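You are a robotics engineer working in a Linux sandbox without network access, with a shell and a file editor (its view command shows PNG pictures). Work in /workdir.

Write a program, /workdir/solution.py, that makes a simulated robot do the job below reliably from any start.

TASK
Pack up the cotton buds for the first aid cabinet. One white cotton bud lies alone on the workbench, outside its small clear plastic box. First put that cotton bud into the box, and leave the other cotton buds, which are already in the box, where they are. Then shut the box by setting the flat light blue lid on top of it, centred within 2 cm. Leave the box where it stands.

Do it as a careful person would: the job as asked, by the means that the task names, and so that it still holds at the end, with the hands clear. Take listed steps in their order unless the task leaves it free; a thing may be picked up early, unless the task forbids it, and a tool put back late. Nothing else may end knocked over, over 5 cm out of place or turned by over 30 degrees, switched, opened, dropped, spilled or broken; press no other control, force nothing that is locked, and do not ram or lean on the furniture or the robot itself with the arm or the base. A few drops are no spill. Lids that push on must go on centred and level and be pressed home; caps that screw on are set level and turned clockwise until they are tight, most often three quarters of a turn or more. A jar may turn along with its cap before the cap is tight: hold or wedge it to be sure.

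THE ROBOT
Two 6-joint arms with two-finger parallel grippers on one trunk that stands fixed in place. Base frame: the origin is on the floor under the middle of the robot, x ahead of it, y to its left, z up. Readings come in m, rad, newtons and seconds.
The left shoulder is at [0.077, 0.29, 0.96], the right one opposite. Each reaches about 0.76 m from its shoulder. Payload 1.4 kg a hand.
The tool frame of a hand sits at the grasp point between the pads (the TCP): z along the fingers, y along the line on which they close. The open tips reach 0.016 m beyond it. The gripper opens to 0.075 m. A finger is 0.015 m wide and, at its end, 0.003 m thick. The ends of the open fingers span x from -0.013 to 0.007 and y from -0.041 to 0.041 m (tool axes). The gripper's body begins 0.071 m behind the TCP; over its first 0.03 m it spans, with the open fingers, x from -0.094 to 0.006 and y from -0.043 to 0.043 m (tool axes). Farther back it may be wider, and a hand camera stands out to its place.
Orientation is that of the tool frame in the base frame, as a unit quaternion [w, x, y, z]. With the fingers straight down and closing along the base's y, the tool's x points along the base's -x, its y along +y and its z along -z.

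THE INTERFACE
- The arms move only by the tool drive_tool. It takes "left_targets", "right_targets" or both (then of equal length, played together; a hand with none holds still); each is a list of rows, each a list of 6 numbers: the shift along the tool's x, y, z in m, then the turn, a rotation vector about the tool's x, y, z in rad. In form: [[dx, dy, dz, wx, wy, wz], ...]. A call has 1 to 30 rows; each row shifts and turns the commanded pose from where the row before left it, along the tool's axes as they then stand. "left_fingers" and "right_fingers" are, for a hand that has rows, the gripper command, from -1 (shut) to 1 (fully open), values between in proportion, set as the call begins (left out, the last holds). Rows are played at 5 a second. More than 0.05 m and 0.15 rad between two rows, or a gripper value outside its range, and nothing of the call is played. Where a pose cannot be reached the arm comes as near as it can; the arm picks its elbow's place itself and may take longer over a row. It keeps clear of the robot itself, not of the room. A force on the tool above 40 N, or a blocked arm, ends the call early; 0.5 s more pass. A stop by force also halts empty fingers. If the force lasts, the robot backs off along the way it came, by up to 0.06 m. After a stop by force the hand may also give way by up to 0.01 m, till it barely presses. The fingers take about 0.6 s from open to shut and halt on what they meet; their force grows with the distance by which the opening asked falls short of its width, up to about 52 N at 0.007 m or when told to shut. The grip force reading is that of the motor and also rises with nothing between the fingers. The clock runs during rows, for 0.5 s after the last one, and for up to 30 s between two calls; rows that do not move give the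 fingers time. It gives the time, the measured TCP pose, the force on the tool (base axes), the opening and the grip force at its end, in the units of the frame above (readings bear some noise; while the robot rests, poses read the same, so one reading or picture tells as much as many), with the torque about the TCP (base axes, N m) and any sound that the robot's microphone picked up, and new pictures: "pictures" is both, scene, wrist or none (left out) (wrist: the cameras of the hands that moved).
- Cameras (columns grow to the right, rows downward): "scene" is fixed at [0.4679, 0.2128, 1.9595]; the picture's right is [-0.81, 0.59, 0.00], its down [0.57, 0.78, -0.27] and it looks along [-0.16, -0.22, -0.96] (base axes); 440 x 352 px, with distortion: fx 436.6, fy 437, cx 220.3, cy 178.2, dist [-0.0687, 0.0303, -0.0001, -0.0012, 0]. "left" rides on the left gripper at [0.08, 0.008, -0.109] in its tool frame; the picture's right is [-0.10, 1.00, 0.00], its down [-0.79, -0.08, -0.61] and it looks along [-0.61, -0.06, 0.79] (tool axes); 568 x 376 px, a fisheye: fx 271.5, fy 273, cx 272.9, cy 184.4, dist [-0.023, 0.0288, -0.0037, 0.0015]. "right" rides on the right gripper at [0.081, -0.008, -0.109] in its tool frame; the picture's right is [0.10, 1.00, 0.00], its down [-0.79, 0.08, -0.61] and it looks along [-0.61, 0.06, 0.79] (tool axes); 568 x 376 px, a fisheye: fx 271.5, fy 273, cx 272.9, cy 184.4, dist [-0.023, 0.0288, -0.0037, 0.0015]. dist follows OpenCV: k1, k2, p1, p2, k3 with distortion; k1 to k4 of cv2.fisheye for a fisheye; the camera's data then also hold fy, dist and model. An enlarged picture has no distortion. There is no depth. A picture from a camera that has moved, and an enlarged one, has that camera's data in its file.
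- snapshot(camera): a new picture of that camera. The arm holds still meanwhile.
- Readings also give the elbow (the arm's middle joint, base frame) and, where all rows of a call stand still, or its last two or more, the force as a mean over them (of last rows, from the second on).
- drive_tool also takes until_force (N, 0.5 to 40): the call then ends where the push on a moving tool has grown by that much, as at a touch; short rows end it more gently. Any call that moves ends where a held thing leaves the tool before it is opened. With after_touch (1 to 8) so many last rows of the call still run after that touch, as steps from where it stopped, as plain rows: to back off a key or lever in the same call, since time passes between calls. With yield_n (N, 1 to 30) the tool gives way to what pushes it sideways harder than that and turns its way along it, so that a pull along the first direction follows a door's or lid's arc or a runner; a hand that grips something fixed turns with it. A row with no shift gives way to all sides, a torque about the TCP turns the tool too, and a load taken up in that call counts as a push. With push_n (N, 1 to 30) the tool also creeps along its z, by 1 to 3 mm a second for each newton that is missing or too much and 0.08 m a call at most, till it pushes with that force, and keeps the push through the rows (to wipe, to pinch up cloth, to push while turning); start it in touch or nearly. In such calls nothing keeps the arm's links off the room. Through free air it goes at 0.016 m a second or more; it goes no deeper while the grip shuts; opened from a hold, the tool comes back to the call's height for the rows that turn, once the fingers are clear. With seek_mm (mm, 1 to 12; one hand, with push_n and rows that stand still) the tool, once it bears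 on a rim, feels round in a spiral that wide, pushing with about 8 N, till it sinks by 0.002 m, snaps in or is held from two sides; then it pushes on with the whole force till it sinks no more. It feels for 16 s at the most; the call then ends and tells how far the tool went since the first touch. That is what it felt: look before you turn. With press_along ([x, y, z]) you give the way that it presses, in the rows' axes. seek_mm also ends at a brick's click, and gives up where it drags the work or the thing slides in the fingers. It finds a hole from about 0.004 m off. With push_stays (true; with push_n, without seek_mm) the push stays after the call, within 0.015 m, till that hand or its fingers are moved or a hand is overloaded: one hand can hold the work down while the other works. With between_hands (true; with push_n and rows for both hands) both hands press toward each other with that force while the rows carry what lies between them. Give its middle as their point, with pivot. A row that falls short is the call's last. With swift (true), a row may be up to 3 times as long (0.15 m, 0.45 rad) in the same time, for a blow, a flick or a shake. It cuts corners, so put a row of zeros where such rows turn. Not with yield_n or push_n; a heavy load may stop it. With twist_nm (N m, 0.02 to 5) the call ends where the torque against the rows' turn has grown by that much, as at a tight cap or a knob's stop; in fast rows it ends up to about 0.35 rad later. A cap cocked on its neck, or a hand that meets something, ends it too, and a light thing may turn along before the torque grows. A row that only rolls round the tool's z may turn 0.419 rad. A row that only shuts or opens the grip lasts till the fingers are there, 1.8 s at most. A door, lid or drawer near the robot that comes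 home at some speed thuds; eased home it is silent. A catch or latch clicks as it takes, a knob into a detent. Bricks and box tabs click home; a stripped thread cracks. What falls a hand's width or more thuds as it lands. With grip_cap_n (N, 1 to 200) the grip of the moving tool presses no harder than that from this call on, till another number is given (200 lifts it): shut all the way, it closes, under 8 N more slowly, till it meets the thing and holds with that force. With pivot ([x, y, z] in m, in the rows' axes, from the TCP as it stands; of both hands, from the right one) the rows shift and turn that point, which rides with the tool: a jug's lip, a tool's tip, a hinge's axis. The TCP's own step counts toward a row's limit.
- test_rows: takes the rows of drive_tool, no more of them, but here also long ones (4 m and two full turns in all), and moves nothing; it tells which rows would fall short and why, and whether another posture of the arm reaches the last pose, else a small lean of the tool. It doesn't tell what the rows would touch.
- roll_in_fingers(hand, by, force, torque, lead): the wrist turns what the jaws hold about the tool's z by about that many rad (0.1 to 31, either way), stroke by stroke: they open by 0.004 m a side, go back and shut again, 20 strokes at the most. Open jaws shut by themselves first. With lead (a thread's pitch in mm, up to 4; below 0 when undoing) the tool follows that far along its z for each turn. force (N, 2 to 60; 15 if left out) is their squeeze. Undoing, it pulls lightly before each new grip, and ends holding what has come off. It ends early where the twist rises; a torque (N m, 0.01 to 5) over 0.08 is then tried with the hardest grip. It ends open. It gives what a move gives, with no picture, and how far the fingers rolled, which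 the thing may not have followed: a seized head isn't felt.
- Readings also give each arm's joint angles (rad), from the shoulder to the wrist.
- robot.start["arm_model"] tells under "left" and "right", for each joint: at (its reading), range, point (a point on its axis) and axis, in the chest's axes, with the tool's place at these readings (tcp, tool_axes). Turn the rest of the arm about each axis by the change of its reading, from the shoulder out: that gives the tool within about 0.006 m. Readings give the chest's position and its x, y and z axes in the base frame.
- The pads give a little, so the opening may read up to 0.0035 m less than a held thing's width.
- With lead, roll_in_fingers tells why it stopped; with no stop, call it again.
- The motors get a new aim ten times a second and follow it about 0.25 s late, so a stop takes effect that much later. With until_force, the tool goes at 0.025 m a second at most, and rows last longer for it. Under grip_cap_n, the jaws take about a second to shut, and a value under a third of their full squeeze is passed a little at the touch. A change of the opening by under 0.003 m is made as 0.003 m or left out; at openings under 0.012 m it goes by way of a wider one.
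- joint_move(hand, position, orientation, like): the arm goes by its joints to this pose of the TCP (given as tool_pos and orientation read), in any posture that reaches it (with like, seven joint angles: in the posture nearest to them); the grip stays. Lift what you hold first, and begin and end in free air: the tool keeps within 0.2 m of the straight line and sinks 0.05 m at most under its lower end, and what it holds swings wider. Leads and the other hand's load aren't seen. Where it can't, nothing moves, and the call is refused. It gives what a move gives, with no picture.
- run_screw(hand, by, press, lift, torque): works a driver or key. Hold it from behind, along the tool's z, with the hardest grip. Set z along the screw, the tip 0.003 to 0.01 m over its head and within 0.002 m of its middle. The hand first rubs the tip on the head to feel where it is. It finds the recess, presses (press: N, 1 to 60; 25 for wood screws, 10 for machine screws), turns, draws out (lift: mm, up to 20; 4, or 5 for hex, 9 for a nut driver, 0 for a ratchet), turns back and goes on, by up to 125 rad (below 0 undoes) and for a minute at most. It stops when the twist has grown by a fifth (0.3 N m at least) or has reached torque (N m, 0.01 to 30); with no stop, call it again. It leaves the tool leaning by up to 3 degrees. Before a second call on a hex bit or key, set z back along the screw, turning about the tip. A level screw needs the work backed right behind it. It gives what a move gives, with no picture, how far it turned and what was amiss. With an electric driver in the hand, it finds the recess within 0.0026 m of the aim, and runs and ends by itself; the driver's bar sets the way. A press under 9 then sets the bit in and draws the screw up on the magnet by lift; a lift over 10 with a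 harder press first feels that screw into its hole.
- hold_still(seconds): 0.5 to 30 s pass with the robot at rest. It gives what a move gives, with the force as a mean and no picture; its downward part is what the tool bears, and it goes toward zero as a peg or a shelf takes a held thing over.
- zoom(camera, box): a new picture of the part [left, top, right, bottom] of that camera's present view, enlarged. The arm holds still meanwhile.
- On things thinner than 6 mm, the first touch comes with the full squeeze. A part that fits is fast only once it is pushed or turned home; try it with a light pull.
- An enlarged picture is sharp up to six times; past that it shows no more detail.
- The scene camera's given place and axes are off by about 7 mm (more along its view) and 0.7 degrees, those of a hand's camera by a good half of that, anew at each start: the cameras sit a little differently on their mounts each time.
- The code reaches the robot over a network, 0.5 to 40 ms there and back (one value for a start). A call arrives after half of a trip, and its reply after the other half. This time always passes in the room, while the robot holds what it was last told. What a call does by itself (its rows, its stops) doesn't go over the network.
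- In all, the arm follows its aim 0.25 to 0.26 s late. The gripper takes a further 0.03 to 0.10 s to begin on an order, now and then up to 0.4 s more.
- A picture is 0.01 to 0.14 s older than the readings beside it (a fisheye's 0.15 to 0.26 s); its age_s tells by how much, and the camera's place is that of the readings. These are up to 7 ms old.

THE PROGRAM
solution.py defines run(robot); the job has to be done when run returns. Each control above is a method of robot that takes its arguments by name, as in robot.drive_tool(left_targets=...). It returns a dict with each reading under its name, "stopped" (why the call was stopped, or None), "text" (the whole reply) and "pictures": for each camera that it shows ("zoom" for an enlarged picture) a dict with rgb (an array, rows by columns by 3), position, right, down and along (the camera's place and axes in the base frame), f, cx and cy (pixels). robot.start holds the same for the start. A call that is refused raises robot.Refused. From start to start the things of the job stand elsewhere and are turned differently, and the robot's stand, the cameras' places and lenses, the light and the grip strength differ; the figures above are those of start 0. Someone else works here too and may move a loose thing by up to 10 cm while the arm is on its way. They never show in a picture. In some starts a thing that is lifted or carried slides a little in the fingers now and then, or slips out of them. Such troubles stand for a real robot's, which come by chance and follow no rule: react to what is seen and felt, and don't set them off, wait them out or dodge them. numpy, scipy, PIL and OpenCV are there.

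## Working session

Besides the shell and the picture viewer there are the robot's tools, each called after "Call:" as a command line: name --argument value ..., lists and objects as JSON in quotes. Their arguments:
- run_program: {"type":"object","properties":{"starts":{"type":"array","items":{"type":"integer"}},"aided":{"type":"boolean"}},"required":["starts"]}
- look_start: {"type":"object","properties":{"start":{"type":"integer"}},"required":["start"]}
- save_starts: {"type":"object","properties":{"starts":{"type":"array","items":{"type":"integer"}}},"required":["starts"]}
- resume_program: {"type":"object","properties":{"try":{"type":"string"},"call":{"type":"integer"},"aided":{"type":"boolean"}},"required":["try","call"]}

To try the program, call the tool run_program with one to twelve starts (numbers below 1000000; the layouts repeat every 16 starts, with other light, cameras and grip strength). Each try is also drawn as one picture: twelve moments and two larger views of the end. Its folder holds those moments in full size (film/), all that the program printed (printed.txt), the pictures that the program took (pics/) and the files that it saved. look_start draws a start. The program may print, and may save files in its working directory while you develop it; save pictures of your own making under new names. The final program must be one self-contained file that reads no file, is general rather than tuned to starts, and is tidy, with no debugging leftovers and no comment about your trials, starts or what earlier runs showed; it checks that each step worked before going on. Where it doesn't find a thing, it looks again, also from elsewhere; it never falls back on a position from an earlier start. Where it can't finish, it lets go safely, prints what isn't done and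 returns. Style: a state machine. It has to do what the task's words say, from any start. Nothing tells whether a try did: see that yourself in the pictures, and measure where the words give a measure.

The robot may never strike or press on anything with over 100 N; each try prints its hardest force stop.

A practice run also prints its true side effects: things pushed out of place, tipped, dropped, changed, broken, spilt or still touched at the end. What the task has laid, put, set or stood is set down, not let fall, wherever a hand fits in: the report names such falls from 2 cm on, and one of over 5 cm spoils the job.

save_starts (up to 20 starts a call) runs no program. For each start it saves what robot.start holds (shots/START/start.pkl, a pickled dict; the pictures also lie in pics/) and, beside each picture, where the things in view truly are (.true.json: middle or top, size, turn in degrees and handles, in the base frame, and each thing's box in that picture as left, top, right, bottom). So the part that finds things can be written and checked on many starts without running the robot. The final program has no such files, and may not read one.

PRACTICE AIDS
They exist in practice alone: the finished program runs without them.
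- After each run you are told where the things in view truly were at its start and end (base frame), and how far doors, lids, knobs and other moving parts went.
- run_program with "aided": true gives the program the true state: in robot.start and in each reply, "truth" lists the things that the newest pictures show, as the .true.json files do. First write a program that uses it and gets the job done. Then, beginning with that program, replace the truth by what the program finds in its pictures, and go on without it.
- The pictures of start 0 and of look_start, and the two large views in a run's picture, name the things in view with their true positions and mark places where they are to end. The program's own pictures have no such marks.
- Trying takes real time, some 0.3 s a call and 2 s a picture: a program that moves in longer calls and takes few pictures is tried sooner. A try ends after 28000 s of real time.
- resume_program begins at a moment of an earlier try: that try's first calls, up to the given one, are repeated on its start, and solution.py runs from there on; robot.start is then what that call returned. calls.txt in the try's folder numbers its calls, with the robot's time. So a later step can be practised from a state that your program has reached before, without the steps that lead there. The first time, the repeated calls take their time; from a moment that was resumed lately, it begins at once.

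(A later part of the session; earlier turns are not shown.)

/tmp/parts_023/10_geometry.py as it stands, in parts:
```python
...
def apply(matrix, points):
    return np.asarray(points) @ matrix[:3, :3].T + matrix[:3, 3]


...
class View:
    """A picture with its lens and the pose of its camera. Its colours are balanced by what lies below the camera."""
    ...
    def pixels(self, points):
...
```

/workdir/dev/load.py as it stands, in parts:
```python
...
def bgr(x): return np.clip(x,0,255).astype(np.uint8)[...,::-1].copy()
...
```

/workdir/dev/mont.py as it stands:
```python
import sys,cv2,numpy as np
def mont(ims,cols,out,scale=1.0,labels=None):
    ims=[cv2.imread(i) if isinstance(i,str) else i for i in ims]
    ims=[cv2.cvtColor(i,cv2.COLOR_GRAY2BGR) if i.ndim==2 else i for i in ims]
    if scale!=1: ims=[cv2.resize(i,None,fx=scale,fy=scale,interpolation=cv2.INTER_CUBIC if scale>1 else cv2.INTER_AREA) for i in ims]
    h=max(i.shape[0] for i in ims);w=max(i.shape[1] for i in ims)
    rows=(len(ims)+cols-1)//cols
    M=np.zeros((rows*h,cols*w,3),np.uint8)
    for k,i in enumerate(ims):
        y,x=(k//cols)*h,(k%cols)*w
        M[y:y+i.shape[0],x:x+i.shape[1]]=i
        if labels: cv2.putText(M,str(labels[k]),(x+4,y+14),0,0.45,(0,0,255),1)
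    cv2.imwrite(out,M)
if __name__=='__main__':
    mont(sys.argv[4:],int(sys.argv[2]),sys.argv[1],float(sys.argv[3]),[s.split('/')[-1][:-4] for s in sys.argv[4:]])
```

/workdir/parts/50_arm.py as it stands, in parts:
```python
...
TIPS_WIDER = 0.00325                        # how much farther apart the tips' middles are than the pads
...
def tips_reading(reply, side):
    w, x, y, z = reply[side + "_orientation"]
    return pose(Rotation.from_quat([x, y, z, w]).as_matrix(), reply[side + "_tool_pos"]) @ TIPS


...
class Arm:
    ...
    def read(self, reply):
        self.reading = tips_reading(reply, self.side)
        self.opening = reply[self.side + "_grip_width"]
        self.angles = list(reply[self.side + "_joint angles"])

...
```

```bash
cd /workdir && cat parts/20_map* parts/30_find*
```

```text
# ---------------------------------------------------------------- the map of the bench top

CELL = 0.001
MIDDLE, REACH = (0.47, 0.05), (0.31, 0.47)    # the part of the room in front of the robot that is mapped


def wood_coloured(rgb):
    red, yellow = np.moveaxis(chroma(blur(rgb, 1.0)) - WOOD_TINT, -1, 0)
    return (np.abs(red) < 0.13) & (red - 0.3 * yellow < 0.085) & (yellow > -0.33) & (yellow < 0.45) & (rgb[..., 1] > 40)


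def grain(rgb, mask, fine, coarse):
    """The pattern of the wood between two scales, without shading and with strong marks tamed."""
    light = np.log(np.asarray(rgb, np.float32) @ np.float32([0.3, 0.6, 0.1]) + 8)
    weight = mask.astype(np.float32)

    def smooth(image, sigma):
        return blur(image * weight, sigma) / (blur(weight, sigma) + 1e-6)

    band = smooth(light, fine) - smooth(light, coarse)
    band -= smooth(band, coarse)
    return 0.02 * np.tanh(band / 0.02) * weight


class BenchMap:
    """The bench top from above, pieced together from the scene camera. Its frame is the job's frame."""

    def __init__(self, views, height):
        self.height = height
        self.eye = views[0].eye
        self.points = level_grid((*MIDDLE, height), REACH, CELL)
        total, weights = np.zeros(self.points.shape, np.float32), np.zeros(self.points.shape[:2], np.float32)
        for view in views:
            pixels = view.pixels(self.points)
            border = np.minimum(pixels, view.size - 1 - pixels).min(axis=-1)
            weight = np.clip((border - 1) / 20, 0, 1) * (view.focal[0] / 1000) ** 4
            total += sample(view.rgb, pixels) * weight[..., None]
            weights += weight
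        self.rgb = total / (weights[..., None] + 1e-9)
        self.wood = wood_coloured(self.rgb)
        self.mask = cv2.erode(self.wood.astype(np.uint8), disc(2)) > 0
        self.grains = {scales: grain(self.rgb, self.mask, *scales) for scales in ((2.0, 7.0), (1.0, 4.0))}

    def pixels(self, points):
        """Where points show on the map, which so serves as a view."""
        rays = points - self.eye
        on_top = self.eye + rays * ((self.height - self.eye[2]) / rays[..., 2:])
        return ((on_top - self.points[0, 0]) / CELL)[..., 1::-1]

    def inside(self, pixels, margin):
        return np.all((pixels >= margin) & (pixels < np.array(self.wood.shape[::-1]) - margin), axis=-1)

    def window(self, centre, reach):
        low = np.maximum(np.round((centre[:2] - reach - self.points[0, 0, :2]) / CELL).astype(int), 0)
        high = np.maximum(np.round((centre[:2] + reach - self.points[0, 0, :2]) / CELL).astype(int), low + 1)
        return slice(low[0], high[0]), slice(low[1], high[1])

    def seen_from(self, view, window, coarsest):
        """The view laid onto the map, and the cells where it shows wood sharply enough."""
        points = self.points[window]
        pixels = view.pixels(points)
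        offset = points - view.eye
        footprint = (offset ** 2).sum(axis=-1) / np.abs(offset[..., 2]) / view.focal[0]
        valid = view.inside(pixels) & (footprint < coarsest)
        rgb = sample(blur(view.rgb, 0.7), pixels)
        return rgb, cv2.erode((wood_coloured(rgb) & valid).astype(np.uint8), disc(2)) > 0

    def slide(self, points, camera):
        """How far points of the top seem to move, in x and y, per step of the camera's pose."""
        rays = points - camera[:3, 3]
        moves = np.concatenate([np.broadcast_to(np.eye(3), (len(rays), 3, 3)), np.cross(np.eye(3), rays[:, None])], axis=1)
        return moves[..., :2] - moves[..., 2:] * (rays[:, None, :2] / rays[:, None, 2:])

    def refine(self, view, scales, rounds):
        """Moves view.pose till the grain matches. Returns the match, which is 1 at best."""
        window = self.window(view.eye + 0.1 * view.pose[:3, 2], 0.22)
        theirs = self.grains[scales][window]
        their_slope = np.stack(np.gradient(theirs), axis=-1) / CELL
        for _ in range(rounds):
            rgb, mask = self.seen_from(view, window, 0.003)
            mask &= self.mask[window]
            ours = grain(rgb, mask, *scales)
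            mask = cv2.erode(mask.astype(np.uint8), disc(2)) > 0
            if mask.sum() < 2000:
                return 0.0
            error = (ours * (theirs[mask].std() / ours[mask].std()) - theirs) * mask
            local = (blur(error ** 2, 5) / (blur(mask, 5) + 1e-6))[mask]
            weight = 1 / (local + np.median(local))
            slide = self.slide(self.points[window][mask], view.pose)
            our_slope = np.stack(np.gradient(ours), axis=-1) * (theirs[mask].std() / ours[mask].std() / CELL)
            a = np.einsum("nij,nj->ni", slide, their_slope[mask])
            b = np.einsum("nij,nj->ni", slide, our_slope[mask])
            both = (a + b) / 2
            normal = (both * weight[:, None]).T @ both
            shared = (a * weight[:, None]).T @ b
            step = np.linalg.solve(0.3 * normal + 0.35 * (shared + shared.T), both.T @ (weight * error[mask]))
            largest = np.abs(slide.transpose(0, 2, 1) @ step).max()
            view.pose = nudged(view.pose, step * min(1, 0.004 / largest))
            if largest < 1e-4:
                break
        return unit(np.sqrt(weight) * ours[mask]) @ unit(np.sqrt(weight) * theirs[mask])

    def guesses(self, view, tilt, swing, rise, shift):
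        """The likeliest camera poses within so many steps of tilt, swing and rise and so far a shift."""
        window = self.window(view.eye + 0.1 * view.pose[:3, 2], 0.2)
        rgb, mask = self.seen_from(view, window, 0.003)
        ours = np.tanh(grain(rgb, mask, 2.0, 7.0) / 0.006)[::2, ::2]
        theirs = np.tanh(self.grains[2.0, 7.0][window] / 0.006)[::2, ::2]
        pad = int(shift / (2 * CELL))
        theirs = np.pad(theirs, pad)
        corners = np.float32([[0.3, 0.3], [0.7, 0.3], [0.7, 0.7], [0.3, 0.7]]) * ours.shape
        origin = self.points[window][0, 0]
        rays = (origin + np.c_[corners * 2 * CELL, np.zeros(4)] - view.eye)
        middle = np.array(np.nonzero(mask)).mean(axis=1) / 2 if mask.any() else corners.mean(axis=0)
        found = []
        for rx, ry, rz, dz in itertools.product(range(-tilt, tilt + 1), range(-tilt, tilt + 1), range(-swing, swing + 1), range(-rise, rise + 1)):
            camera = nudged(view.pose, np.array([0, 0, dz * 0.045 * -rays[0, 2], rx * 0.04, ry * 0.04, rz * 0.035]))
            turned = rays @ view.pose[:3, :3] @ camera[:3, :3].T
            landed = camera[:3, 3] + turned * (self.height - camera[2, 3]) / turned[:, 2:]
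            landed = (landed - origin)[:, :2] / (2 * CELL)
            warp = cv2.getPerspectiveTransform(np.float32(corners[:, ::-1]), np.float32(landed[:, ::-1]))
            back = middle[::-1] - cv2.perspectiveTransform(middle[None, None, ::-1].copy(), warp)[0, 0]
            warp = np.array([[1, 0, back[0]], [0, 1, back[1]], [0, 0, 1]]) @ warp
            warped = cv2.warpPerspective(ours, warp, ours.shape[::-1])
            _, best, _, at = cv2.minMaxLoc(cv2.matchTemplate(theirs, warped, cv2.TM_CCORR))
            camera[:2, 3] += (np.array(at) - pad + back)[::-1] * 2 * CELL
            found.append((best / (np.linalg.norm(warped) + 1e-9), camera))
        return [camera for _, camera in sorted(found, key=lambda item: -item[0])]

    def place(self, view):
        """Moves view.pose to where the view truly was taken. Tells whether that was found.

        A place farther along the grain matches fairly too, so a fair match has to hold against wider searches."""
        given = view.pose
        found, best = None, 0.42
        for search, enough in ((None, 0.69), ((1, 1, 1, 0.02), 0.62), ((2, 3, 2, 0.04), 0.0)):
            view.pose = given
            for guess in [given] if search is None else self.guesses(view, *search)[:4]:
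                view.pose = guess
                self.refine(view, (2.0, 7.0), 25)
                match = self.refine(view, (1.0, 4.0), 12)
                step = difference(view.pose, given)
                if match > best and np.linalg.norm(step[:3]) < 0.05 and np.linalg.norm(step[3:]) < 0.17:
                    found, best = view.pose, match
                if best > 0.69:
                    break
            if best > enough:
                break
        view.pose = given if found is None else found
        return found is not None
# ---------------------------------------------------------------- finding the lid

def lid_coloured(rgb):
    off = chroma(rgb) - LID_TINT
    return (off[..., 0] < 0.07) & (off[..., 0] > -0.2) & (np.abs(off[..., 1]) < 0.22) & (rgb[..., 1] > 55)


def find_lid(view, height, tolerance):
    """The lid's top as a light blue rectangle of about the right size on that level, or None."""
    points = level_grid((*MIDDLE, height), REACH, 2 * CELL)
    mask = lid_coloured(sample(blur(view.rgb, 0.8), view.pixels(points))).astype(np.uint8)
    mask = cv2.morphologyEx(mask, cv2.MORPH_OPEN, disc(2))
    best, least = None, tolerance
    for outline in cv2.findContours(mask, cv2.RETR_EXTERNAL, cv2.CHAIN_APPROX_NONE)[0]:
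        if len(outline) < 60:
            continue
        corners = cv2.boxPoints(cv2.minAreaRect(outline))[:, ::-1] * 2 * CELL + points[0, 0, :2]
        short, long = sorted(np.diff(corners[:3], axis=0), key=np.linalg.norm)
        sizes = np.array([np.linalg.norm(long), np.linalg.norm(short)])
        fill = cv2.contourArea(outline) * (2 * CELL) ** 2 / sizes.prod()
        misfit = max(np.abs(np.log((sizes + 2 * CELL) / LID[:2])).max(), 0.9 - fill)
        if misfit < least:
            best, least = flat_pose(*corners.mean(axis=0), height, np.arctan2(long[1], long[0])), misfit
    return best


LID_CORNERS = SQUARE * LID
LID_TOP = level_grid((0, 0, 0), np.array(LID[:2]) / 2, 0.01).reshape(-1, 3)
LID_BLOCK = np.vstack([LID_CORNERS, LID_CORNERS - (0, 0, LID[2])])


def lid_outline(view, lid, reach):
    """Pixels on the edges of the lid's top, sought so many pixels around where they are expected, and their sides.

    Where a side faces the camera, the lower edge of its skirt counts too."""
    side = np.repeat(np.arange(4), 30)
    start, end = LID_CORNERS[side], LID_CORNERS[(side + 1) % 4]
    points = start + (end - start) * np.tile(np.linspace(0.04, 0.96, 30), 4)[:, None]
    pixels = view.pixels(apply(lid, points))
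    along = unit(view.pixels(apply(lid, points + 0.01 * (end - start))) - pixels)
    outward = along[:, ::-1] * (1, -1)
    outward *= np.sign((outward * (pixels - view.pixels(apply(lid, 0.99 * points)))).sum(axis=1))[:, None]
    skirt = view.pixels(apply(lid, points - (0, 0, LID[2]))) - pixels
    skirt *= (skirt * outward).sum(axis=1, keepdims=True) > 0
    lines = pixels[:, None] + outward[:, None] * np.arange(-reach - 3.5, reach + 3.51, 0.25)[:, None]
    top, foot = (np.mean([sample(view.rgb, edge + shift * along[:, None], cv2.BORDER_REPLICATE) for shift in (-1.5, 0, 1.5)],
                         axis=0).clip(0) for edge in (lines, lines + skirt[:, None]))
    slope = sum(np.linalg.norm(ndimage.gaussian_filter1d((rgb / 255) ** 1.5, 4, axis=1, order=1), axis=-1) for rgb in (top, foot))
    within, beyond = top[:, :-28], foot[:, 28:]
    red, yellow = np.moveaxis(chroma(within), -1, 0)
    fits = (red > -0.35) & (red < 0.04) & (yellow < 0.45) & (within[..., 1] > 35)
    fits &= np.linalg.norm(np.log((within + 8) / (beyond + 8)), axis=-1) > 0.35
    strength = (slope * (slope == ndimage.maximum_filter1d(slope, 7, axis=1)))[:, 14:-14] * fits
    found = lines[np.arange(len(lines)), strength.argmax(axis=1) + 14]
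    good = (strength.max(axis=1) > 0) & view.inside(found, 5)
    return found[good], side[good]


def fit_lid(view, lid, spread, reaches):
    """Fits the lid's pose to its edges, within the given spread (shift, turn) of the guess.

    Returns the pose and the share of each side that agrees with it."""
    guess, step = lid, np.zeros(6)

    def misses(step):
        corners = apply(nudged(guess, step * spread), LID_CORNERS) - view.eye
        return (rays * unit(np.cross(corners, np.roll(corners, -1, axis=0)))[side]).sum(axis=1) * view.focal[0]

    def costs(step):
        miss = misses(step) * 8 / reach
        return np.r_[np.sign(miss) * np.sqrt(np.log1p(miss ** 2)), step]

    for reach in reaches:
        pixels, side = lid_outline(view, lid, reach)
        if len(side) < 10:
            return guess, np.zeros(4)
        rays = view.rays(pixels)
        step = optimize.least_squares(costs, step).x
        lid = nudged(guess, step * spread)
    return lid, np.bincount(side[np.abs(misses(step)) < 1.0], minlength=4) / 30


# ---------------------------------------------------------------- finding cotton buds

def whiteness(rgb):
    """High for cotton; low for what is yellower, as wood is, or bluer, as the lid is."""
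    return np.log(rgb.min(axis=-1) + 25) - 5 * np.clip(0.07 - chroma(rgb).sum(axis=-1), 0, 0.17)


def white_lines(rgb, origin):
    """Places and directions of thin white lines as long as a bud, in a picture from above; the plainest first."""
    white = blur(whiteness(rgb), 0.6)
    size = int(np.hypot(*white.shape)) + 2
    best, heading = np.zeros_like(white), np.zeros_like(white)
    for degrees in range(0, 180, 3):
        warp = cv2.getRotationMatrix2D((white.shape[1] / 2, white.shape[0] / 2), degrees, 1)
        warp[:, 2] += (size - np.array(white.shape[::-1])) / 2
        turned = cv2.warpAffine(white, warp, (size, size))
        ridge = np.clip(turned - np.maximum(np.roll(turned, 3, 0), np.roll(turned, -3, 0)), -0.1, 0.5)
        score = cv2.warpAffine(cv2.blur(ridge, (66, 1)), warp, white.shape[::-1], flags=cv2.INTER_LINEAR | cv2.WARP_INVERSE_MAP)
        heading[score > best] = np.radians(90 - degrees)
        best = np.maximum(best, score)
    cells = np.argwhere((best > 0.12) & (best == cv2.dilate(best, disc(2))))
    lines = []
    for cell in sorted(cells, key=lambda cell: -best[tuple(cell)]):
        line = flat_pose(*(origin[:2] + cell * CELL), origin[2], heading[tuple(cell)])
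        if not any(same_line(line, other) for other in lines):
            lines.append(line)
    return lines[:40]


def same_line(one, other):
    along, across, _ = np.abs(apply(np.linalg.inv(one), other[:3, 3]))
    return along < 0.6 * BUD[0] and across < 0.0025 + 0.05 * along


def bud_pattern():
    """Points over and around a bud, and how white each is."""
    x, y = np.meshgrid(np.arange(-0.042, 0.0421, 0.00025), np.arange(-0.0035, 0.00351, 0.00025), indexing="ij")
    head = ((np.abs(x) - 0.0302) / 0.0075) ** 2 + (y / (BUD[1] / 2)) ** 2 < 1
    shape = (head | (np.abs(y) < 0.0012)) & (np.abs(x) < BUD[0] / 2)
    return np.stack([x, y, 0 * x], axis=-1)[::2, ::2].reshape(-1, 3), blur(shape, 2.0)[::2, ::2].ravel()


BUD_AXIS = np.linspace((-BUD[0] / 2, 0, 0), (BUD[0] / 2, 0, 0), 149)
BUD_POINTS, BUD_SHAPE = bud_pattern()
BUD_HALF = BUD_POINTS[BUD_POINTS[:, 0] < -0.01], BUD_SHAPE[BUD_POINTS[:, 0] < -0.01]    # what the fingers leave in view


def fit_white(view, frame, points, shape, along, across):
    """Slides and turns a frame in its plane till the white shape in it fits the picture.

    Returns the frame and the match, which is 1 at best."""
    shown = view.inside(view.pixels(apply(frame, points)), 6)
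    if shown.mean() < 0.7:
        return frame, 0.0
    points, shape = points[shown][None], shape[shown] - shape[shown].mean()
    white = whiteness(view.rgb)

    def moved(step):
        return frame @ flat_pose(step[0] * 0.001, step[1] * 0.001, 0, step[2] * 0.02)

    def mismatch(step):
        seen = sample(white, view.pixels(apply(moved(step), points)))[0]
        seen = np.clip(seen, *np.percentile(seen, (25, 85)))
        seen -= seen.mean()
        return -seen @ shape / (np.linalg.norm(seen) * np.linalg.norm(shape) + 1e-9)

    starts = itertools.product(np.arange(-along, along + 0.1, 2.0), np.arange(-across, across + 0.1, 1.0), [0.0])
    step = np.array(min(starts, key=mismatch))
    fit = optimize.minimize(mismatch, step, method="Nelder-Mead",
                            options=dict(initial_simplex=np.vstack([step, step + np.eye(3)]), xatol=0.03, fatol=1e-4))
    return moved(fit.x), -fit.fun


def fit_bud(view, bud, along=12, across=0):
    """The bud that lies within so many millimetres of the given one, and its match."""
    return fit_white(view, bud, BUD_POINTS, BUD_SHAPE, along, across)


def has_heads(view, bud):
    """Whether a white line thickens at its ends, which a gleam on an edge does not."""
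    x, y = np.meshgrid(np.linspace(-0.033, 0.033, 67), (0, -0.0017, 0.0017, -0.003, 0.003))
    white = sample(whiteness(view.rgb), view.pixels(apply(bud, np.stack([x, y, 0 * x], axis=-1))))
    stick, heads = (white[:, part].mean(axis=1) for part in (np.abs(x[0]) < 0.02, np.abs(x[0]) > 0.027))
    return (heads - stick)[1:3].mean() > 0.15 * (stick[0] - stick[3:].mean())


def find_buds(view, middle, reach):
    """The cotton buds that lie on the level of middle, within reach of it."""
    points = level_grid(middle, reach, CELL)
    buds = []
    for line in white_lines(sample(view.rgb, view.pixels(points)), points[0, 0]):
        bud, match = fit_bud(view, line)
        if match > 0.74 and has_heads(view, bud) and not any(same_line(bud, other) for other in buds):
            buds.append(bud)
    return buds


# ---------------------------------------------------------------- finding the box

def box_around(buds, height):
    """The clear box, which shows by the row of buds that it holds, and how wide that row is. None without one."""
    best = []
    for bud in buds + [bud @ HALF_TURN for bud in buds]:
        others = [np.linalg.inv(bud) @ other for other in buds]
        row = [other for other in others
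               if abs(other[1, 0]) < 0.1 and abs(other[0, 3]) < 0.01 and -0.001 < other[1, 3] < BOX[1] - BUD[1]]
        if len(row) > len(best):
            best, first = row, bud
    if len(best) < 3:
        return None, 0.0
    frame = first @ flat_pose(0, 0, 0, np.median([np.arctan(other[1, 0] / other[0, 0]) for other in best]))
    places = apply(np.linalg.inv(frame) @ first, [other[:3, 3] for other in best])
    x, y, _ = apply(frame, [np.median(places[:, 0]), (places[:, 1].min() + places[:, 1].max()) / 2, 0])
    return flat_pose(x, y, height, yaw_of(frame)), np.ptp(places[:, 1])


def fit_rim(view, box, reach):
    """The box slid by up to reach (along, across) and turned till its faintly darker rim fits the picture."""
    red = np.log(view.rgb[..., 0] + 8)
    ground = ((chroma(blur(view.rgb, 1.0))[..., 1] > 0.4) & (view.rgb[..., 1] > 30)).astype(np.float32)

    def best_shift(frame, axis):
        shifts = np.arange(-reach[axis] - 0.003, reach[axis] + 0.003, 0.0002)
        points = np.full((60, len(shifts), 3), BOX[2])
        points[..., 1 - axis] = np.linspace(-0.46, 0.46, 60)[:, None] * BOX[1 - axis]
        scores = -0.2 * (shifts / reach[axis]) ** 2
        for side in (-1, 1):
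            points[..., axis] = side * BOX[axis] / 2 + shifts
            pixels = view.pixels(apply(frame, points))
            clear = ndimage.minimum_filter1d(sample(ground, pixels), 9, axis=1) > 0.9
            rise = side * ndimage.gaussian_filter1d(sample(red, pixels), 1.8, axis=1, order=1)
            rise = ndimage.uniform_filter1d(rise * clear, 7, axis=0)
            rise -= ndimage.median_filter(rise, (1, 31), mode="nearest")
            scores += np.mean(np.tanh(rise / 0.012) * clear, axis=0)
        best = scores[15:-15].argmax() + 15
        return scores[best], shifts[best]

    frames = [box @ flat_pose(0, 0, 0, yaw) for yaw in np.arange(-0.048, 0.049, 0.006)]
    fits = np.array([[best_shift(frame, axis) for axis in (0, 1)] for frame in frames])
    best = fits[..., 0].sum(axis=1).argmax()
    scores, shifts = fits[best].T
    return box if scores[1] < 0.6 else frames[best] @ pose(position=(*shifts * (scores > 0.6), 0))


def inset(points, thing, size):
    """How far points lie within the outline of a thing of that size."""
    return (np.array(size[:2]) / 2 - np.abs(apply(np.linalg.inv(thing), points)[..., :2])).min(axis=-1)


def in_box(bud, box, margin=0.0):
    return inset(apply(bud, BUD_AXIS), box, BOX).min() > -margin


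def free_place(box, buds):
    """The pose of a bud in the widest gap on the floor of the box."""
    wall = BOX[1] / 2 - BOX_WALL + BUD[1] / 2
    taken = np.sort([-wall, wall] + [apply(np.linalg.inv(box), bud[:3, 3])[1] for bud in buds])
    widest = np.diff(taken).argmax()
    across = np.clip(taken[widest:widest + 2].mean(), -0.012, 0.012)
    return box @ pose(position=(0, across, BOX_FLOOR + BUD[2] / 2))


def box_stands(view, buds, cover=None):
    """Whether the buds of the box show where they were, as far as the outline of the cover does not hide them."""
    matches = []
    for bud in buds:
        clear = np.ones(len(BUD_POINTS), bool)
        if cover is not None:
            outline = cv2.convexHull(view.pixels(cover).astype(np.float32))
            clear = np.array([cv2.pointPolygonTest(outline, pixel, True) < -4
                              for pixel in view.pixels(apply(bud, BUD_POINTS)).tolist()])
        if clear.mean() > 0.1:
            found, match = fit_white(view, bud, BUD_POINTS[clear], BUD_SHAPE[clear], 2, 1)
            matches.append(match * (apart(found, bud) < 0.005))
    return not matches or np.percentile(matches, 25) > 0.3


def rested(bud, eye, height, box, lid):
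    """A bud that is seen from the eye, as it lies on what is beneath it: the bench top, the lid or the box's walls."""
    along, slopes = BUD_AXIS[:, 0], np.linspace(-0.7, 0.7, 141)
    for _ in range(3):
        points = apply(bud, BUD_AXIS)
        ground = np.full(len(along), height)
        if box is not None:
            within = inset(points, box, BOX)
            ground += np.select([within > BOX_WALL, within > 0], [BOX_FLOOR + BUD[2] / 2, BOX[2]])
        if lid is not None:
            ground = np.where(inset(points, lid, LID) > 0, points[:, 2] - apply(np.linalg.inv(lid), points)[:, 2], ground)
        middles = (ground - np.outer(slopes, along)).max(axis=1) + BUD[2] / 2
        best = (middles + 1e-4 * np.abs(slopes)).argmin()
        rays = points[[0, -1]] - eye
        ends = eye + rays * ((middles[best] + slopes[best] * along[[0, -1]] - eye[2]) / rays[:, 2])[:, None]
        way = unit(ends[1] - ends[0])
        bud = flat_pose(*ends.mean(axis=0), np.arctan2(way[1], way[0])) @ pose(turn([0, -np.arcsin(way[2]), 0]))
    return bud
```

```bash
cd /workdir && cat dev/load.py; grep -n "tips" runs/02[0-9]*/out.txt | sed 's/out.txt//' | awk '{$1=$1};1' | cut -c1-140 | head -80
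```

```text
import glob,sys,pickle,json,time
for f in sorted(glob.glob('/workdir/parts/*.py')): exec(compile(open(f).read(),f,'exec'))
sys.path.insert(0,'/workdir/dev')
from mont import mont
np.set_printoptions(precision=2, suppress=True, linewidth=170)
def bgr(x): return np.clip(x,0,255).astype(np.uint8)[...,::-1].copy()
def fmt(d): return np.r_[d[:3]*1000,np.degrees(d[3:])]
def plot(ys,title='',lo=None,hi=None,w=400,h=190,xs=None):
    ys=np.atleast_2d(ys); lo=ys.min() if lo is None else lo; hi=ys.max() if hi is None else hi
    im=np.full((h,w,3),255,np.uint8); Y=lambda y:(h-5-(np.asarray(y)-lo)/(hi-lo)*(h-10))
    cv2.line(im,(0,int(Y(0))),(w,int(Y(0))),(200,200,200)); cv2.line(im,(w//2,0),(w//2,h),(200,200,200))
    for y,c in zip(ys,[(200,0,0),(0,0,220),(0,150,0),(0,150,200),(150,0,150),(0,0,0)]):
        cv2.polylines(im,[np.int32(np.c_[np.linspace(0,w,len(y)),Y(y)])],False,c,1,cv2.LINE_AA)
    cv2.putText(im,title,(4,14),0,0.45,(0,0,0),1); cv2.rectangle(im,(0,0),(w-1,h-1),(0,0,0)); return im
def mk(d):
    v=View.__new__(View); v.__dict__.update(d); return v
runs/023_start1009/:9:[19 15s] tips False
runs/023_start1009/:11:[25 20s] tips True [-3.85 0.63 -2.18 -0. 0. 0. ]
runs/023_start1011/:24:[52 54s] tips False
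runs/023_start1011/:26:[58 57s] tips True [-4.06 3.05 -0.69 0. -0. 0. ]
runs/023_start1016/:11:[24 28s] tips True [ 0.83 2.21 -0.68 0. -0. 0. ]
runs/023_start1017/:9:[19 14s] tips True [-0.17 -1.77 -8.46 -0. -0. -0. ]
runs/023_start1018/:9:[19 16s] tips True [-4.09 -3.82 2.45 -0. 0. 0. ]
runs/023_start1019/:9:[19 14s] tips False
runs/023_start1019/:11:[25 18s] tips True [ 3.64 -0.21 -6.11 -0. 0. -0. ]
runs/023_start1019/:73:[98 97s] tips True [-2.6 -3.53 5.7 -0. -0. -0. ]
runs/023_start1020/:12:[24 32s] tips True [-0.4 -1.14 -5.63 -0. 0. -0. ]
runs/023_start1021/:9:[19 15s] tips True [-0.29 3.62 4.82 0. -0. -0. ]
runs/023_start1022/:9:[18 14s] tips True [-1.08 5.01 4.12 0. 0. -0. ]
runs/023_start1023/:9:[19 14s] tips True [ 4.75 2.6 -4.51 0. 0. -0. ]
runs/026_start1016/:11:[24 26s] tips True [ 0.67 2.44 -0.69 0. -0. 0. ]
runs/026_start1017/:9:[19 14s] tips True [-0.01 -1.7 -8.35 0. -0. 0. ]
runs/026_start1021/:9:[19 15s] tips True [-0.29 3.64 4.81 0. -0. -0. ]
runs/026_start1021/:73:[169 140s] tips True [ 1.33 1.19 5.91 0. 0. -0. ]
runs/026_start1022/:9:[18 14s] tips True [-1. 5. 3.95 0. -0. 0. ]
runs/026_start3008/:9:[19 14s] tips True [-1.27 -2.98 -4.72 0. -0. 0. ]
runs/026_start3011/:9:[18 15s] tips True [-1.54 -1.02 3.23 -0. -0. 0. ]
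runs/027_start1021/:9:[19 16s] tips True [-0.34 3.56 4.77 0. -0. -0. ]
runs/027_start3009/:11:[24 22s] tips True [ 1.84 1.85 2.19 -0. 0. -0. ]
runs/027_start3010/:9:[19 16s] tips True [-2.58 2.82 2.65 -0. -0. -0. ]
runs/027_start3012/:9:[17 15s] tips True [-0.47 1.78 -5.8 -0. 0. -0. ]
runs/027_start3013/:12:[25 22s] tips True [-1.54 0.36 4.81 0. 0. -0. ]
runs/027_start3013/:60:[130 112s] tips True [-3.29 -2.66 0.83 0. 0. 0. ]
runs/027_start3014/:9:[19 15s] tips True [ 3.82 2.36 11.37 -0. -0. -0. ]
runs/027_start3014/:67:[130 123s] tips False
runs/027_start3014/:69:[136 127s] tips True [-5.36 -3.02 13.63 0. -0. 0. ]
runs/027_start3015/:9:[19 16s] tips True [ 3.04 0.53 4.17 0. -0. 0. ]
runs/027_start3019/:9:[18 14s] tips True [ 1.42 3.48 3.15 0. 0. -0. ]
runs/027_start3019/:51:[104 119s] tips True [-1.19 3.18 -2.9 0. 0. -0. ]
```

```bash
cd /workdir && cat dev/mont.py; cat > dev/t50.py <<'EOF'
exec(open('dev/load.py').read())
ims=[]
for run in sys.argv[1:]:
    L=pickle.load(open('runs/'+run+'/log.pkl','rb'))
    for i,(n,k,d) in enumerate(L):
        if n=='zoom' and k['camera']!='scene':
            im=bgr(d['pictures']['zoom']['rgb']);print(run,i,k,im.shape,d['pictures']['zoom']['f'],d['pictures']['zoom'].get('age_s'))
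            ims.append(im)
w=max(i.shape[1] for i in ims)
cv2.imwrite('/tmp/a.png',np.vstack([np.pad(i,((0,4),(0,w-i.shape[1]),(0,0))) for i in ims]))
EOF
python dev/t50.py 027_start3014 027_start3015; sed -n 60,110p runs/027_start3014/out.txt | cut -c1-170
```

```text
import sys,cv2,numpy as np
def mont(ims,cols,out,scale=1.0,labels=None):
    ims=[cv2.imread(i) if isinstance(i,str) else i for i in ims]
    ims=[cv2.cvtColor(i,cv2.COLOR_GRAY2BGR) if i.ndim==2 else i for i in ims]
    if scale!=1: ims=[cv2.resize(i,None,fx=scale,fy=scale,interpolation=cv2.INTER_CUBIC if scale>1 else cv2.INTER_AREA) for i in ims]
    h=max(i.shape[0] for i in ims);w=max(i.shape[1] for i in ims)
    rows=(len(ims)+cols-1)//cols
    M=np.zeros((rows*h,cols*w,3),np.uint8)
    for k,i in enumerate(ims):
        y,x=(k//cols)*h,(k%cols)*w
        M[y:y+i.shape[0],x:x+i.shape[1]]=i
        if labels: cv2.putText(M,str(labels[k]),(x+4,y+14),0,0.45,(0,0,255),1)
    cv2.imwrite(out,M)
if __name__=='__main__':
    mont(sys.argv[4:],int(sys.argv[2]),sys.argv[1],float(sys.argv[3]),[s.split('/')[-1][:-4] for s in sys.argv[4:]])
027_start3014 20 {'camera': 'left', 'box': [166, 138, 377, 166]} (568, 568, 3) 684.1 0.177
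027_start3014 153 {'camera': 'right', 'box': [167, 137, 376, 166]} (568, 568, 3) 690.8 0.205
027_start3014 160 {'camera': 'right', 'box': [167, 138, 376, 166]} (568, 568, 3) 691.2 0.176
027_start3015 20 {'camera': 'left', 'box': [166, 137, 374, 166]} (568, 568, 3) 694.4 0.246
[117 112s]   lid [463.45  94.58 779.12   0.    -0.    11.41] d [ 3.18 -0.07 -8.07  0.   -0.    0.1 ] [1. 1. 1. 1.]
[126 112s]   rim [ 0.   0.4 -0. ] [ 433.79 -115.63   89.78]
[126 112s]   h 0.7727863434390903 lid [463.45  94.58 779.12   0.    -0.    11.41] box [ 433.79 -115.63  772.79    0.      0.     89.78] row 42.1 boxed [20.7, 14.7, 8.7, 1
[126 112s] == decide
[126 112s] == pick_lid
[126 112s]   grip right yaw 11 -> 90 lean 30 slide -24 cpu 1.3
[126 112s]   way [0. 0. 0. 0. 0. 0.]
[130 123s]   tips False 
[132 124s]   look 0.74 off [ 4.37 10.31 -9.97  2.87  0.23 -1.33] d [ 4.37 10.31 -9.97  2.87  0.23 -1.33] z 76.0 w 0.0749
[136 127s]   tips True [-5.36 -3.02 13.63  0.   -0.    0.  ]
[138 128s]   look 0.75 off [ 16.95   8.68 -18.2    2.87   0.23  -1.42] d [12.58 -1.63 -8.23 -0.    0.   -0.09] z 65.0 w 0.0749
[138 128s]   lid [463.56  94.82 779.58  -0.12  -0.24  11.26] d [ 0.12  0.24  0.47 -0.09 -0.25 -0.15] [1. 1. 1. 1.]
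[141 131s]   look 0.76 off [ 15.63   8.99 -18.48   3.01   0.09  -1.01] d [-1.32  0.31 -0.28  0.14 -0.14  0.41] z 28.2 w 0.0749
[141 131s]   lid [463.58  94.68 779.83  -0.    -0.16  11.42] d [ 0.02 -0.14  0.24  0.11  0.09  0.16] [1. 1. 1. 1.]
[148 137s]   glide [  5.96   0.57 -14.41  -0.19  -0.21  -0.26] err [-0.2  -0.97  0.11  0.19 -0.01 -0.11]
[155 142s]   glide [  0.2    0.97 -12.11  -0.19   0.01   0.11] err [-0.45 -0.69 -1.09 -0.25  0.17  0.14]
[159 146s]   glide [ 0.45  0.69  1.09  0.25 -0.17 -0.14] err [-1.33  0.08  1.01  0.01  0.08  0.09]
[163 149s]   glide [ 1.33 -0.08 -1.01 -0.01 -0.08 -0.09] err [ 0.53  1.13  1.22  0.2  -0.12 -0.12]
[167 152s]   glide [-0.53 -1.13 -1.22 -0.2   0.12  0.12] err [-0.66 -0.75  0.31 -0.08  0.19 -0.05]
[170 158s]   look 0.81 off [ 16.75   7.8  -18.55   2.92   0.13  -1.1 ] d [ 1.12 -1.19 -0.07 -0.09  0.04 -0.09] z 0.9 w 0.0
[170 158s] TROUBLE the lid is not in the fingers
[170 158s] == recover
[171 160s] == survey
[172 163s]   way [0. 0. 0. 0. 0. 0.]
[176 167s]   lid [463.39  94.58 779.31   0.    -0.    11.48] d [ 3.47  0.19 -7.88  0.   -0.    0.17] [1. 1. 1. 1.]
[185 167s]   rim [ 0.2  0.4 -0. ] [ 433.79 -115.45   89.78]
[185 167s]   h 0.7727863434390903 lid [463.39  94.58 779.31   0.    -0.    11.48] box [ 433.79 -115.45  772.79    0.      0.     89.78] row 42.1 boxed [20.7, 14.7, 8.7, 1
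[185 167s] == decide
[185 167s] == pick_lid
[185 167s]   grip right yaw 11 -> 90 lean 35 slide -16 cpu 1.2
[185 167s]   way [0. 0. 0. 0. 0. 0.]
[188 178s]   look 0.74 off [ 17.21   8.86 -16.82   2.88   0.19  -1.2 ] d [ 0.46  1.06  1.73 -0.04  0.06 -0.1 ] z 86.6 w 0.0749
[188 178s]   lid [463.45  94.9  779.73  -0.33  -0.19  11.13] d [ 0.06  0.33  0.42 -0.31 -0.22 -0.35] [1. 1. 1. 1.]
[191 181s]   look 0.75 off [ 16.62   8.83 -16.91   3.04   0.23  -0.75] d [-0.59 -0.03 -0.08  0.16  0.04  0.45] z 30.6 w 0.0749
[191 181s]   lid [463.33  94.7  780.03  -0.13  -0.03  11.32] d [-0.12 -0.21  0.3   0.18  0.18  0.18] [1. 1. 1. 1.]
[198 187s]   glide [  5.36   1.97 -16.57   0.11  -0.15  -0.27] err [-1.19 -1.57 -1.03 -0.42  0.27  0.05]
[202 190s]   glide [ 1.19  1.57  1.03  0.42 -0.27 -0.05] err [-0.63 -0.57 -1.63 -0.07  0.04  0.16]
[209 196s]   glide [  0.63   0.57 -10.37   0.07  -0.04  -0.16] err [ 1.02  0.91  1.88  0.24 -0.14 -0.01]
[213 198s]   glide [-1.02 -0.91 -1.88 -0.24  0.14  0.01] err [ 0.09 -0.23  0.58  0.09 -0.05  0.07]
[216 205s]   look 0.80 off [ 17.39   7.77 -17.08   2.96   0.14  -0.87] d [ 0.77 -1.06 -0.17 -0.09 -0.08 -0.12] z 2.4 w 0.0
[216 205s] TROUBLE the lid is not in the fingers
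[216 205s] == recover
[217 207s] == survey
[218 209s]   way [0. 0. 0. 0. 0. 0.]
[222 214s]   lid [463.5   94.57 778.91   0.    -0.    11.42] d [ 3.43 -0.04 -8.27  0.   -0.    0.11] [1. 1. 1. 1.]
[231 214s]   rim [ 0.   0.4 -0. ] [ 433.79 -115.64   89.78]
[231 214s]   h 0.7727863434390903 lid [463.5   94.57 778.91   0.    -0.    11.42] box [ 433.79 -115.64  772.79    0.      0.     89.78] row 42.1 boxed [20.7, 14.7, 8.7, 1
[231 214s] == decide
[231 214s] == pick_lid
[231 214s]   grip left yaw 11 -> -90 lean 30 slide -32 cpu 1.3
[231 214s]   way [0. 0. 0. 0. 0. 0.]
```

View /tmp/a.png

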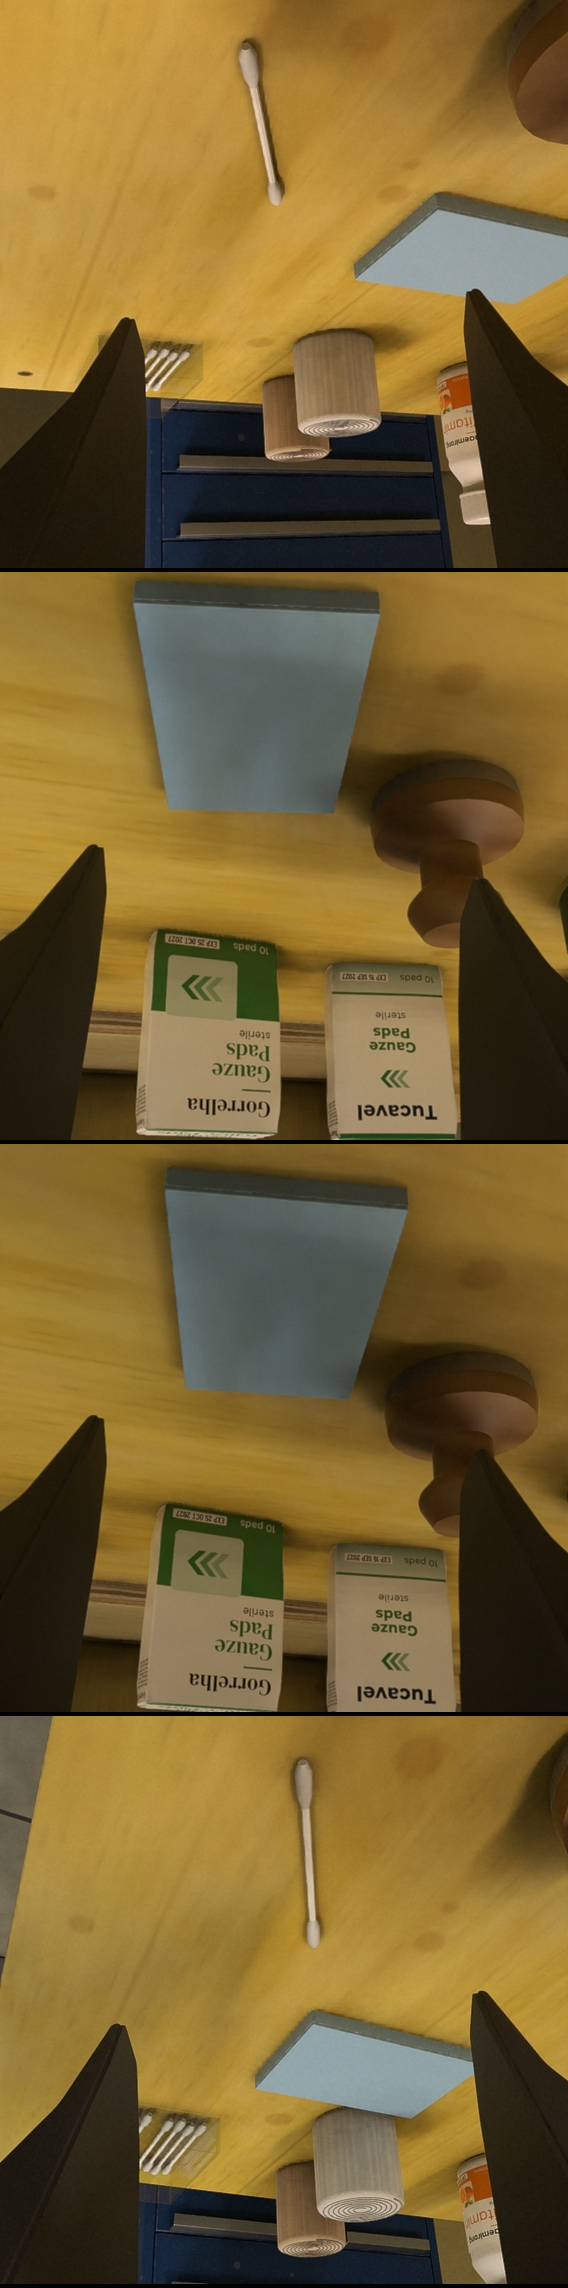

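```bash
cd /workdir && cat > dev/t51.py <<'EOF'
exec(open('dev/load.py').read())
items=[]
for run in sorted(glob.glob('runs/0*')):
    try: L=pickle.load(open(run+'/log.pkl','rb'))
    except Exception: continue
    last=None
    for i,(n,k,d) in enumerate(L):
        if n=='snapshot' and k['camera']!='scene': last=d
        if n=='drive_tool': rep=d
        if n=='zoom' and k['camera']!='scene' and k['box'][3]-k['box'][1]<45 and 190<k['box'][2]-k['box'][0]<230:
            side=k['camera']
            items.append((run[5:],i,side,d['pictures']['zoom'],last['pictures'][side],tips_reading(rep,side),rep[side+'_grip_width']))
pickle.dump(items,open('/tmp/tips.pkl','wb'));print(len(items))
EOF
time python dev/t51.py; du -sh runs; df -h /workdir | tail -1
```

```text
5.4G	runs
/dev/vda        252G  7.4G   74G  10% /Traceback (most recent call last):
  File "/workdir/dev/t51.py", line 7, in <module>
    for i,(n,k,d) in enumerate(L):
          ^^^^^^^
ValueError: not enough values to unpack (expected 3, got 2)

real	0m0.544s
user	0m0.611s
sys	0m0.089s
```

```bash
cd /workdir && sed -i "s/    last=None/    last=None\n    if len(L[0])!=3: continue/" dev/t51.py && time python dev/t51.py && cat > dev/t52.py <<'EOF'
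exec(open('dev/load.py').read())
items=pickle.load(open('/tmp/tips.pkl','rb'))
rows=[];ims=[];labs=[];seen=set()
for run,i,side,z,snap,hand,opening in items:
    key=(run.split('_')[1],side,int(np.asarray(z['rgb']).mean()))
    if key in seen: continue
    seen.add(key)
    v=View(snap);view=View(z,v.gains);grey=view.rgb.mean(axis=-1)
    for s in (-1,1):
        left, top = (view.pixels(apply(hand, [-0.003, s * (opening + TIPS_WIDER) / 2, 0])) - (40, 50)).astype(int)
        patch = grey[max(top, 0):top + 100, max(left, 0):left + 80]
        if patch.shape!=(100,80): continue
        patch = cv2.resize(patch, None, fx=4, fy=4, interpolation=cv2.INTER_CUBIC)
        lo,hi=np.percentile(patch, (3, 70))
        labels, _ = ndimage.label(patch < (lo+hi)/2)
        finger = labels == np.bincount(labels[-1], labels[-1] > 0).argmax()
        row = finger.any(axis=1).argmax()
        w=[int(finger[min(row+r,399)].sum()) for r in (5,15,30,60,90)]
        mid=[np.flatnonzero(finger[min(row+r,399)]).mean() for r in (5,30,60)]
        rows.append((run,side,s,row,w,lo,hi,view.focal[0],(mid[2]-mid[0])*s))
        im=bgr(cv2.resize(view.rgb[top:top+100,left:left+80],None,fx=4,fy=4,interpolation=cv2.INTER_CUBIC)*1.3)
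        cv2.drawContours(im,cv2.findContours(finger.astype(np.uint8),cv2.RETR_EXTERNAL,cv2.CHAIN_APPROX_NONE)[0],-1,(0,0,255),2)
        ims.append(cv2.resize(im,None,fx=.3,fy=.3,interpolation=cv2.INTER_AREA));labs.append(len(rows)-1)
W=np.array([r[4] for r in rows]);print(len(W));print(np.percentile(W,(5,15,25,50,75,85,95),axis=0))
med=np.median(W,axis=0)
bad=[k for k in range(len(W)) if np.abs(W[k]-med)[1:4].max()>10]
for k in bad: print(k,rows[k][:5],'%.0f %.0f %.0f %.0f'%rows[k][5:])
mont([ims[k] for k in bad],12,'/tmp/a.png',1,bad)
EOF
python dev/t52.py
```

```text
79
126
[[ 29.    61.25  75.   100.   123.25]
 [ 30.    63.    77.   103.   128.  ]
 [ 30.    64.    78.   105.   130.  ]
 [ 31.    64.    79.   108.   136.  ]
 [ 32.    66.    82.   112.   141.  ]
 [ 33.    67.    83.   115.   143.25]
 [ 34.    68.75  84.   177.   165.  ]]
10 ('013_start8', 'left', -1, np.int64(248), [31, 66, 76, 86, 97]) 40 148 695 -12
12 ('014_start1', 'left', -1, np.int64(190), [30, 67, 75, 85, 95]) 45 171 695 -14
18 ('014_start2', 'left', -1, np.int64(199), [32, 67, 79, 90, 100]) 33 125 691 -10
19 ('014_start2', 'left', 1, np.int64(195), [30, 64, 79, 187, 131]) 25 132 691 58
32 ('016_start12', 'right', -1, np.int64(156), [32, 63, 78, 209, 234]) 29 163 687 -42
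46 ('017_start13', 'right', -1, np.int64(202), [6, 21, 46, 119, 128]) 24 127 691 -111
53 ('018_start1009', 'left', 1, np.int64(145), [22, 95, 112, 177, 184]) 30 161 695 130
59 ('018_start1011', 'left', 1, np.int64(192), [25, 46, 107, 157, 172]) 38 136 686 92
81 ('023_start1019', 'left', 1, np.int64(125), [40, 156, 267, 320, 167]) 31 168 695 -74
83 ('023_start1019', 'left', 1, np.int64(126), [34, 69, 83, 167, 320]) 31 143 698 -120
85 ('023_start1019', 'right', 1, np.int64(102), [30, 64, 79, 162, 138]) 29 104 687 -24
93 ('023_start1023', 'left', 1, np.int64(196), [37, 61, 64, 67, 69]) 38 125 691 -15
110 ('027_start3013', 'left', -1, np.int64(173), [31, 64, 80, 184, 139]) 37 146 691 -36
117 ('027_start3014', 'right', 1, np.int64(0), [77, 101, 145, 69, 154]) 24 51 691 2
119 ('027_start3014', 'right', 1, np.int64(110), [15, 35, 45, 188, 220]) 20 39 691 98
122 ('027_start3019', 'left', -1, np.int64(227), [29, 62, 77, 177, 139]) 25 130 698 -32
125 ('027_start3019', 'right', 1, np.int64(213), [32, 72, 88, 236, 142]) 27 108 691 -58
real	0m4.917s
user	0m2.031s
sys	0m2.483s
```

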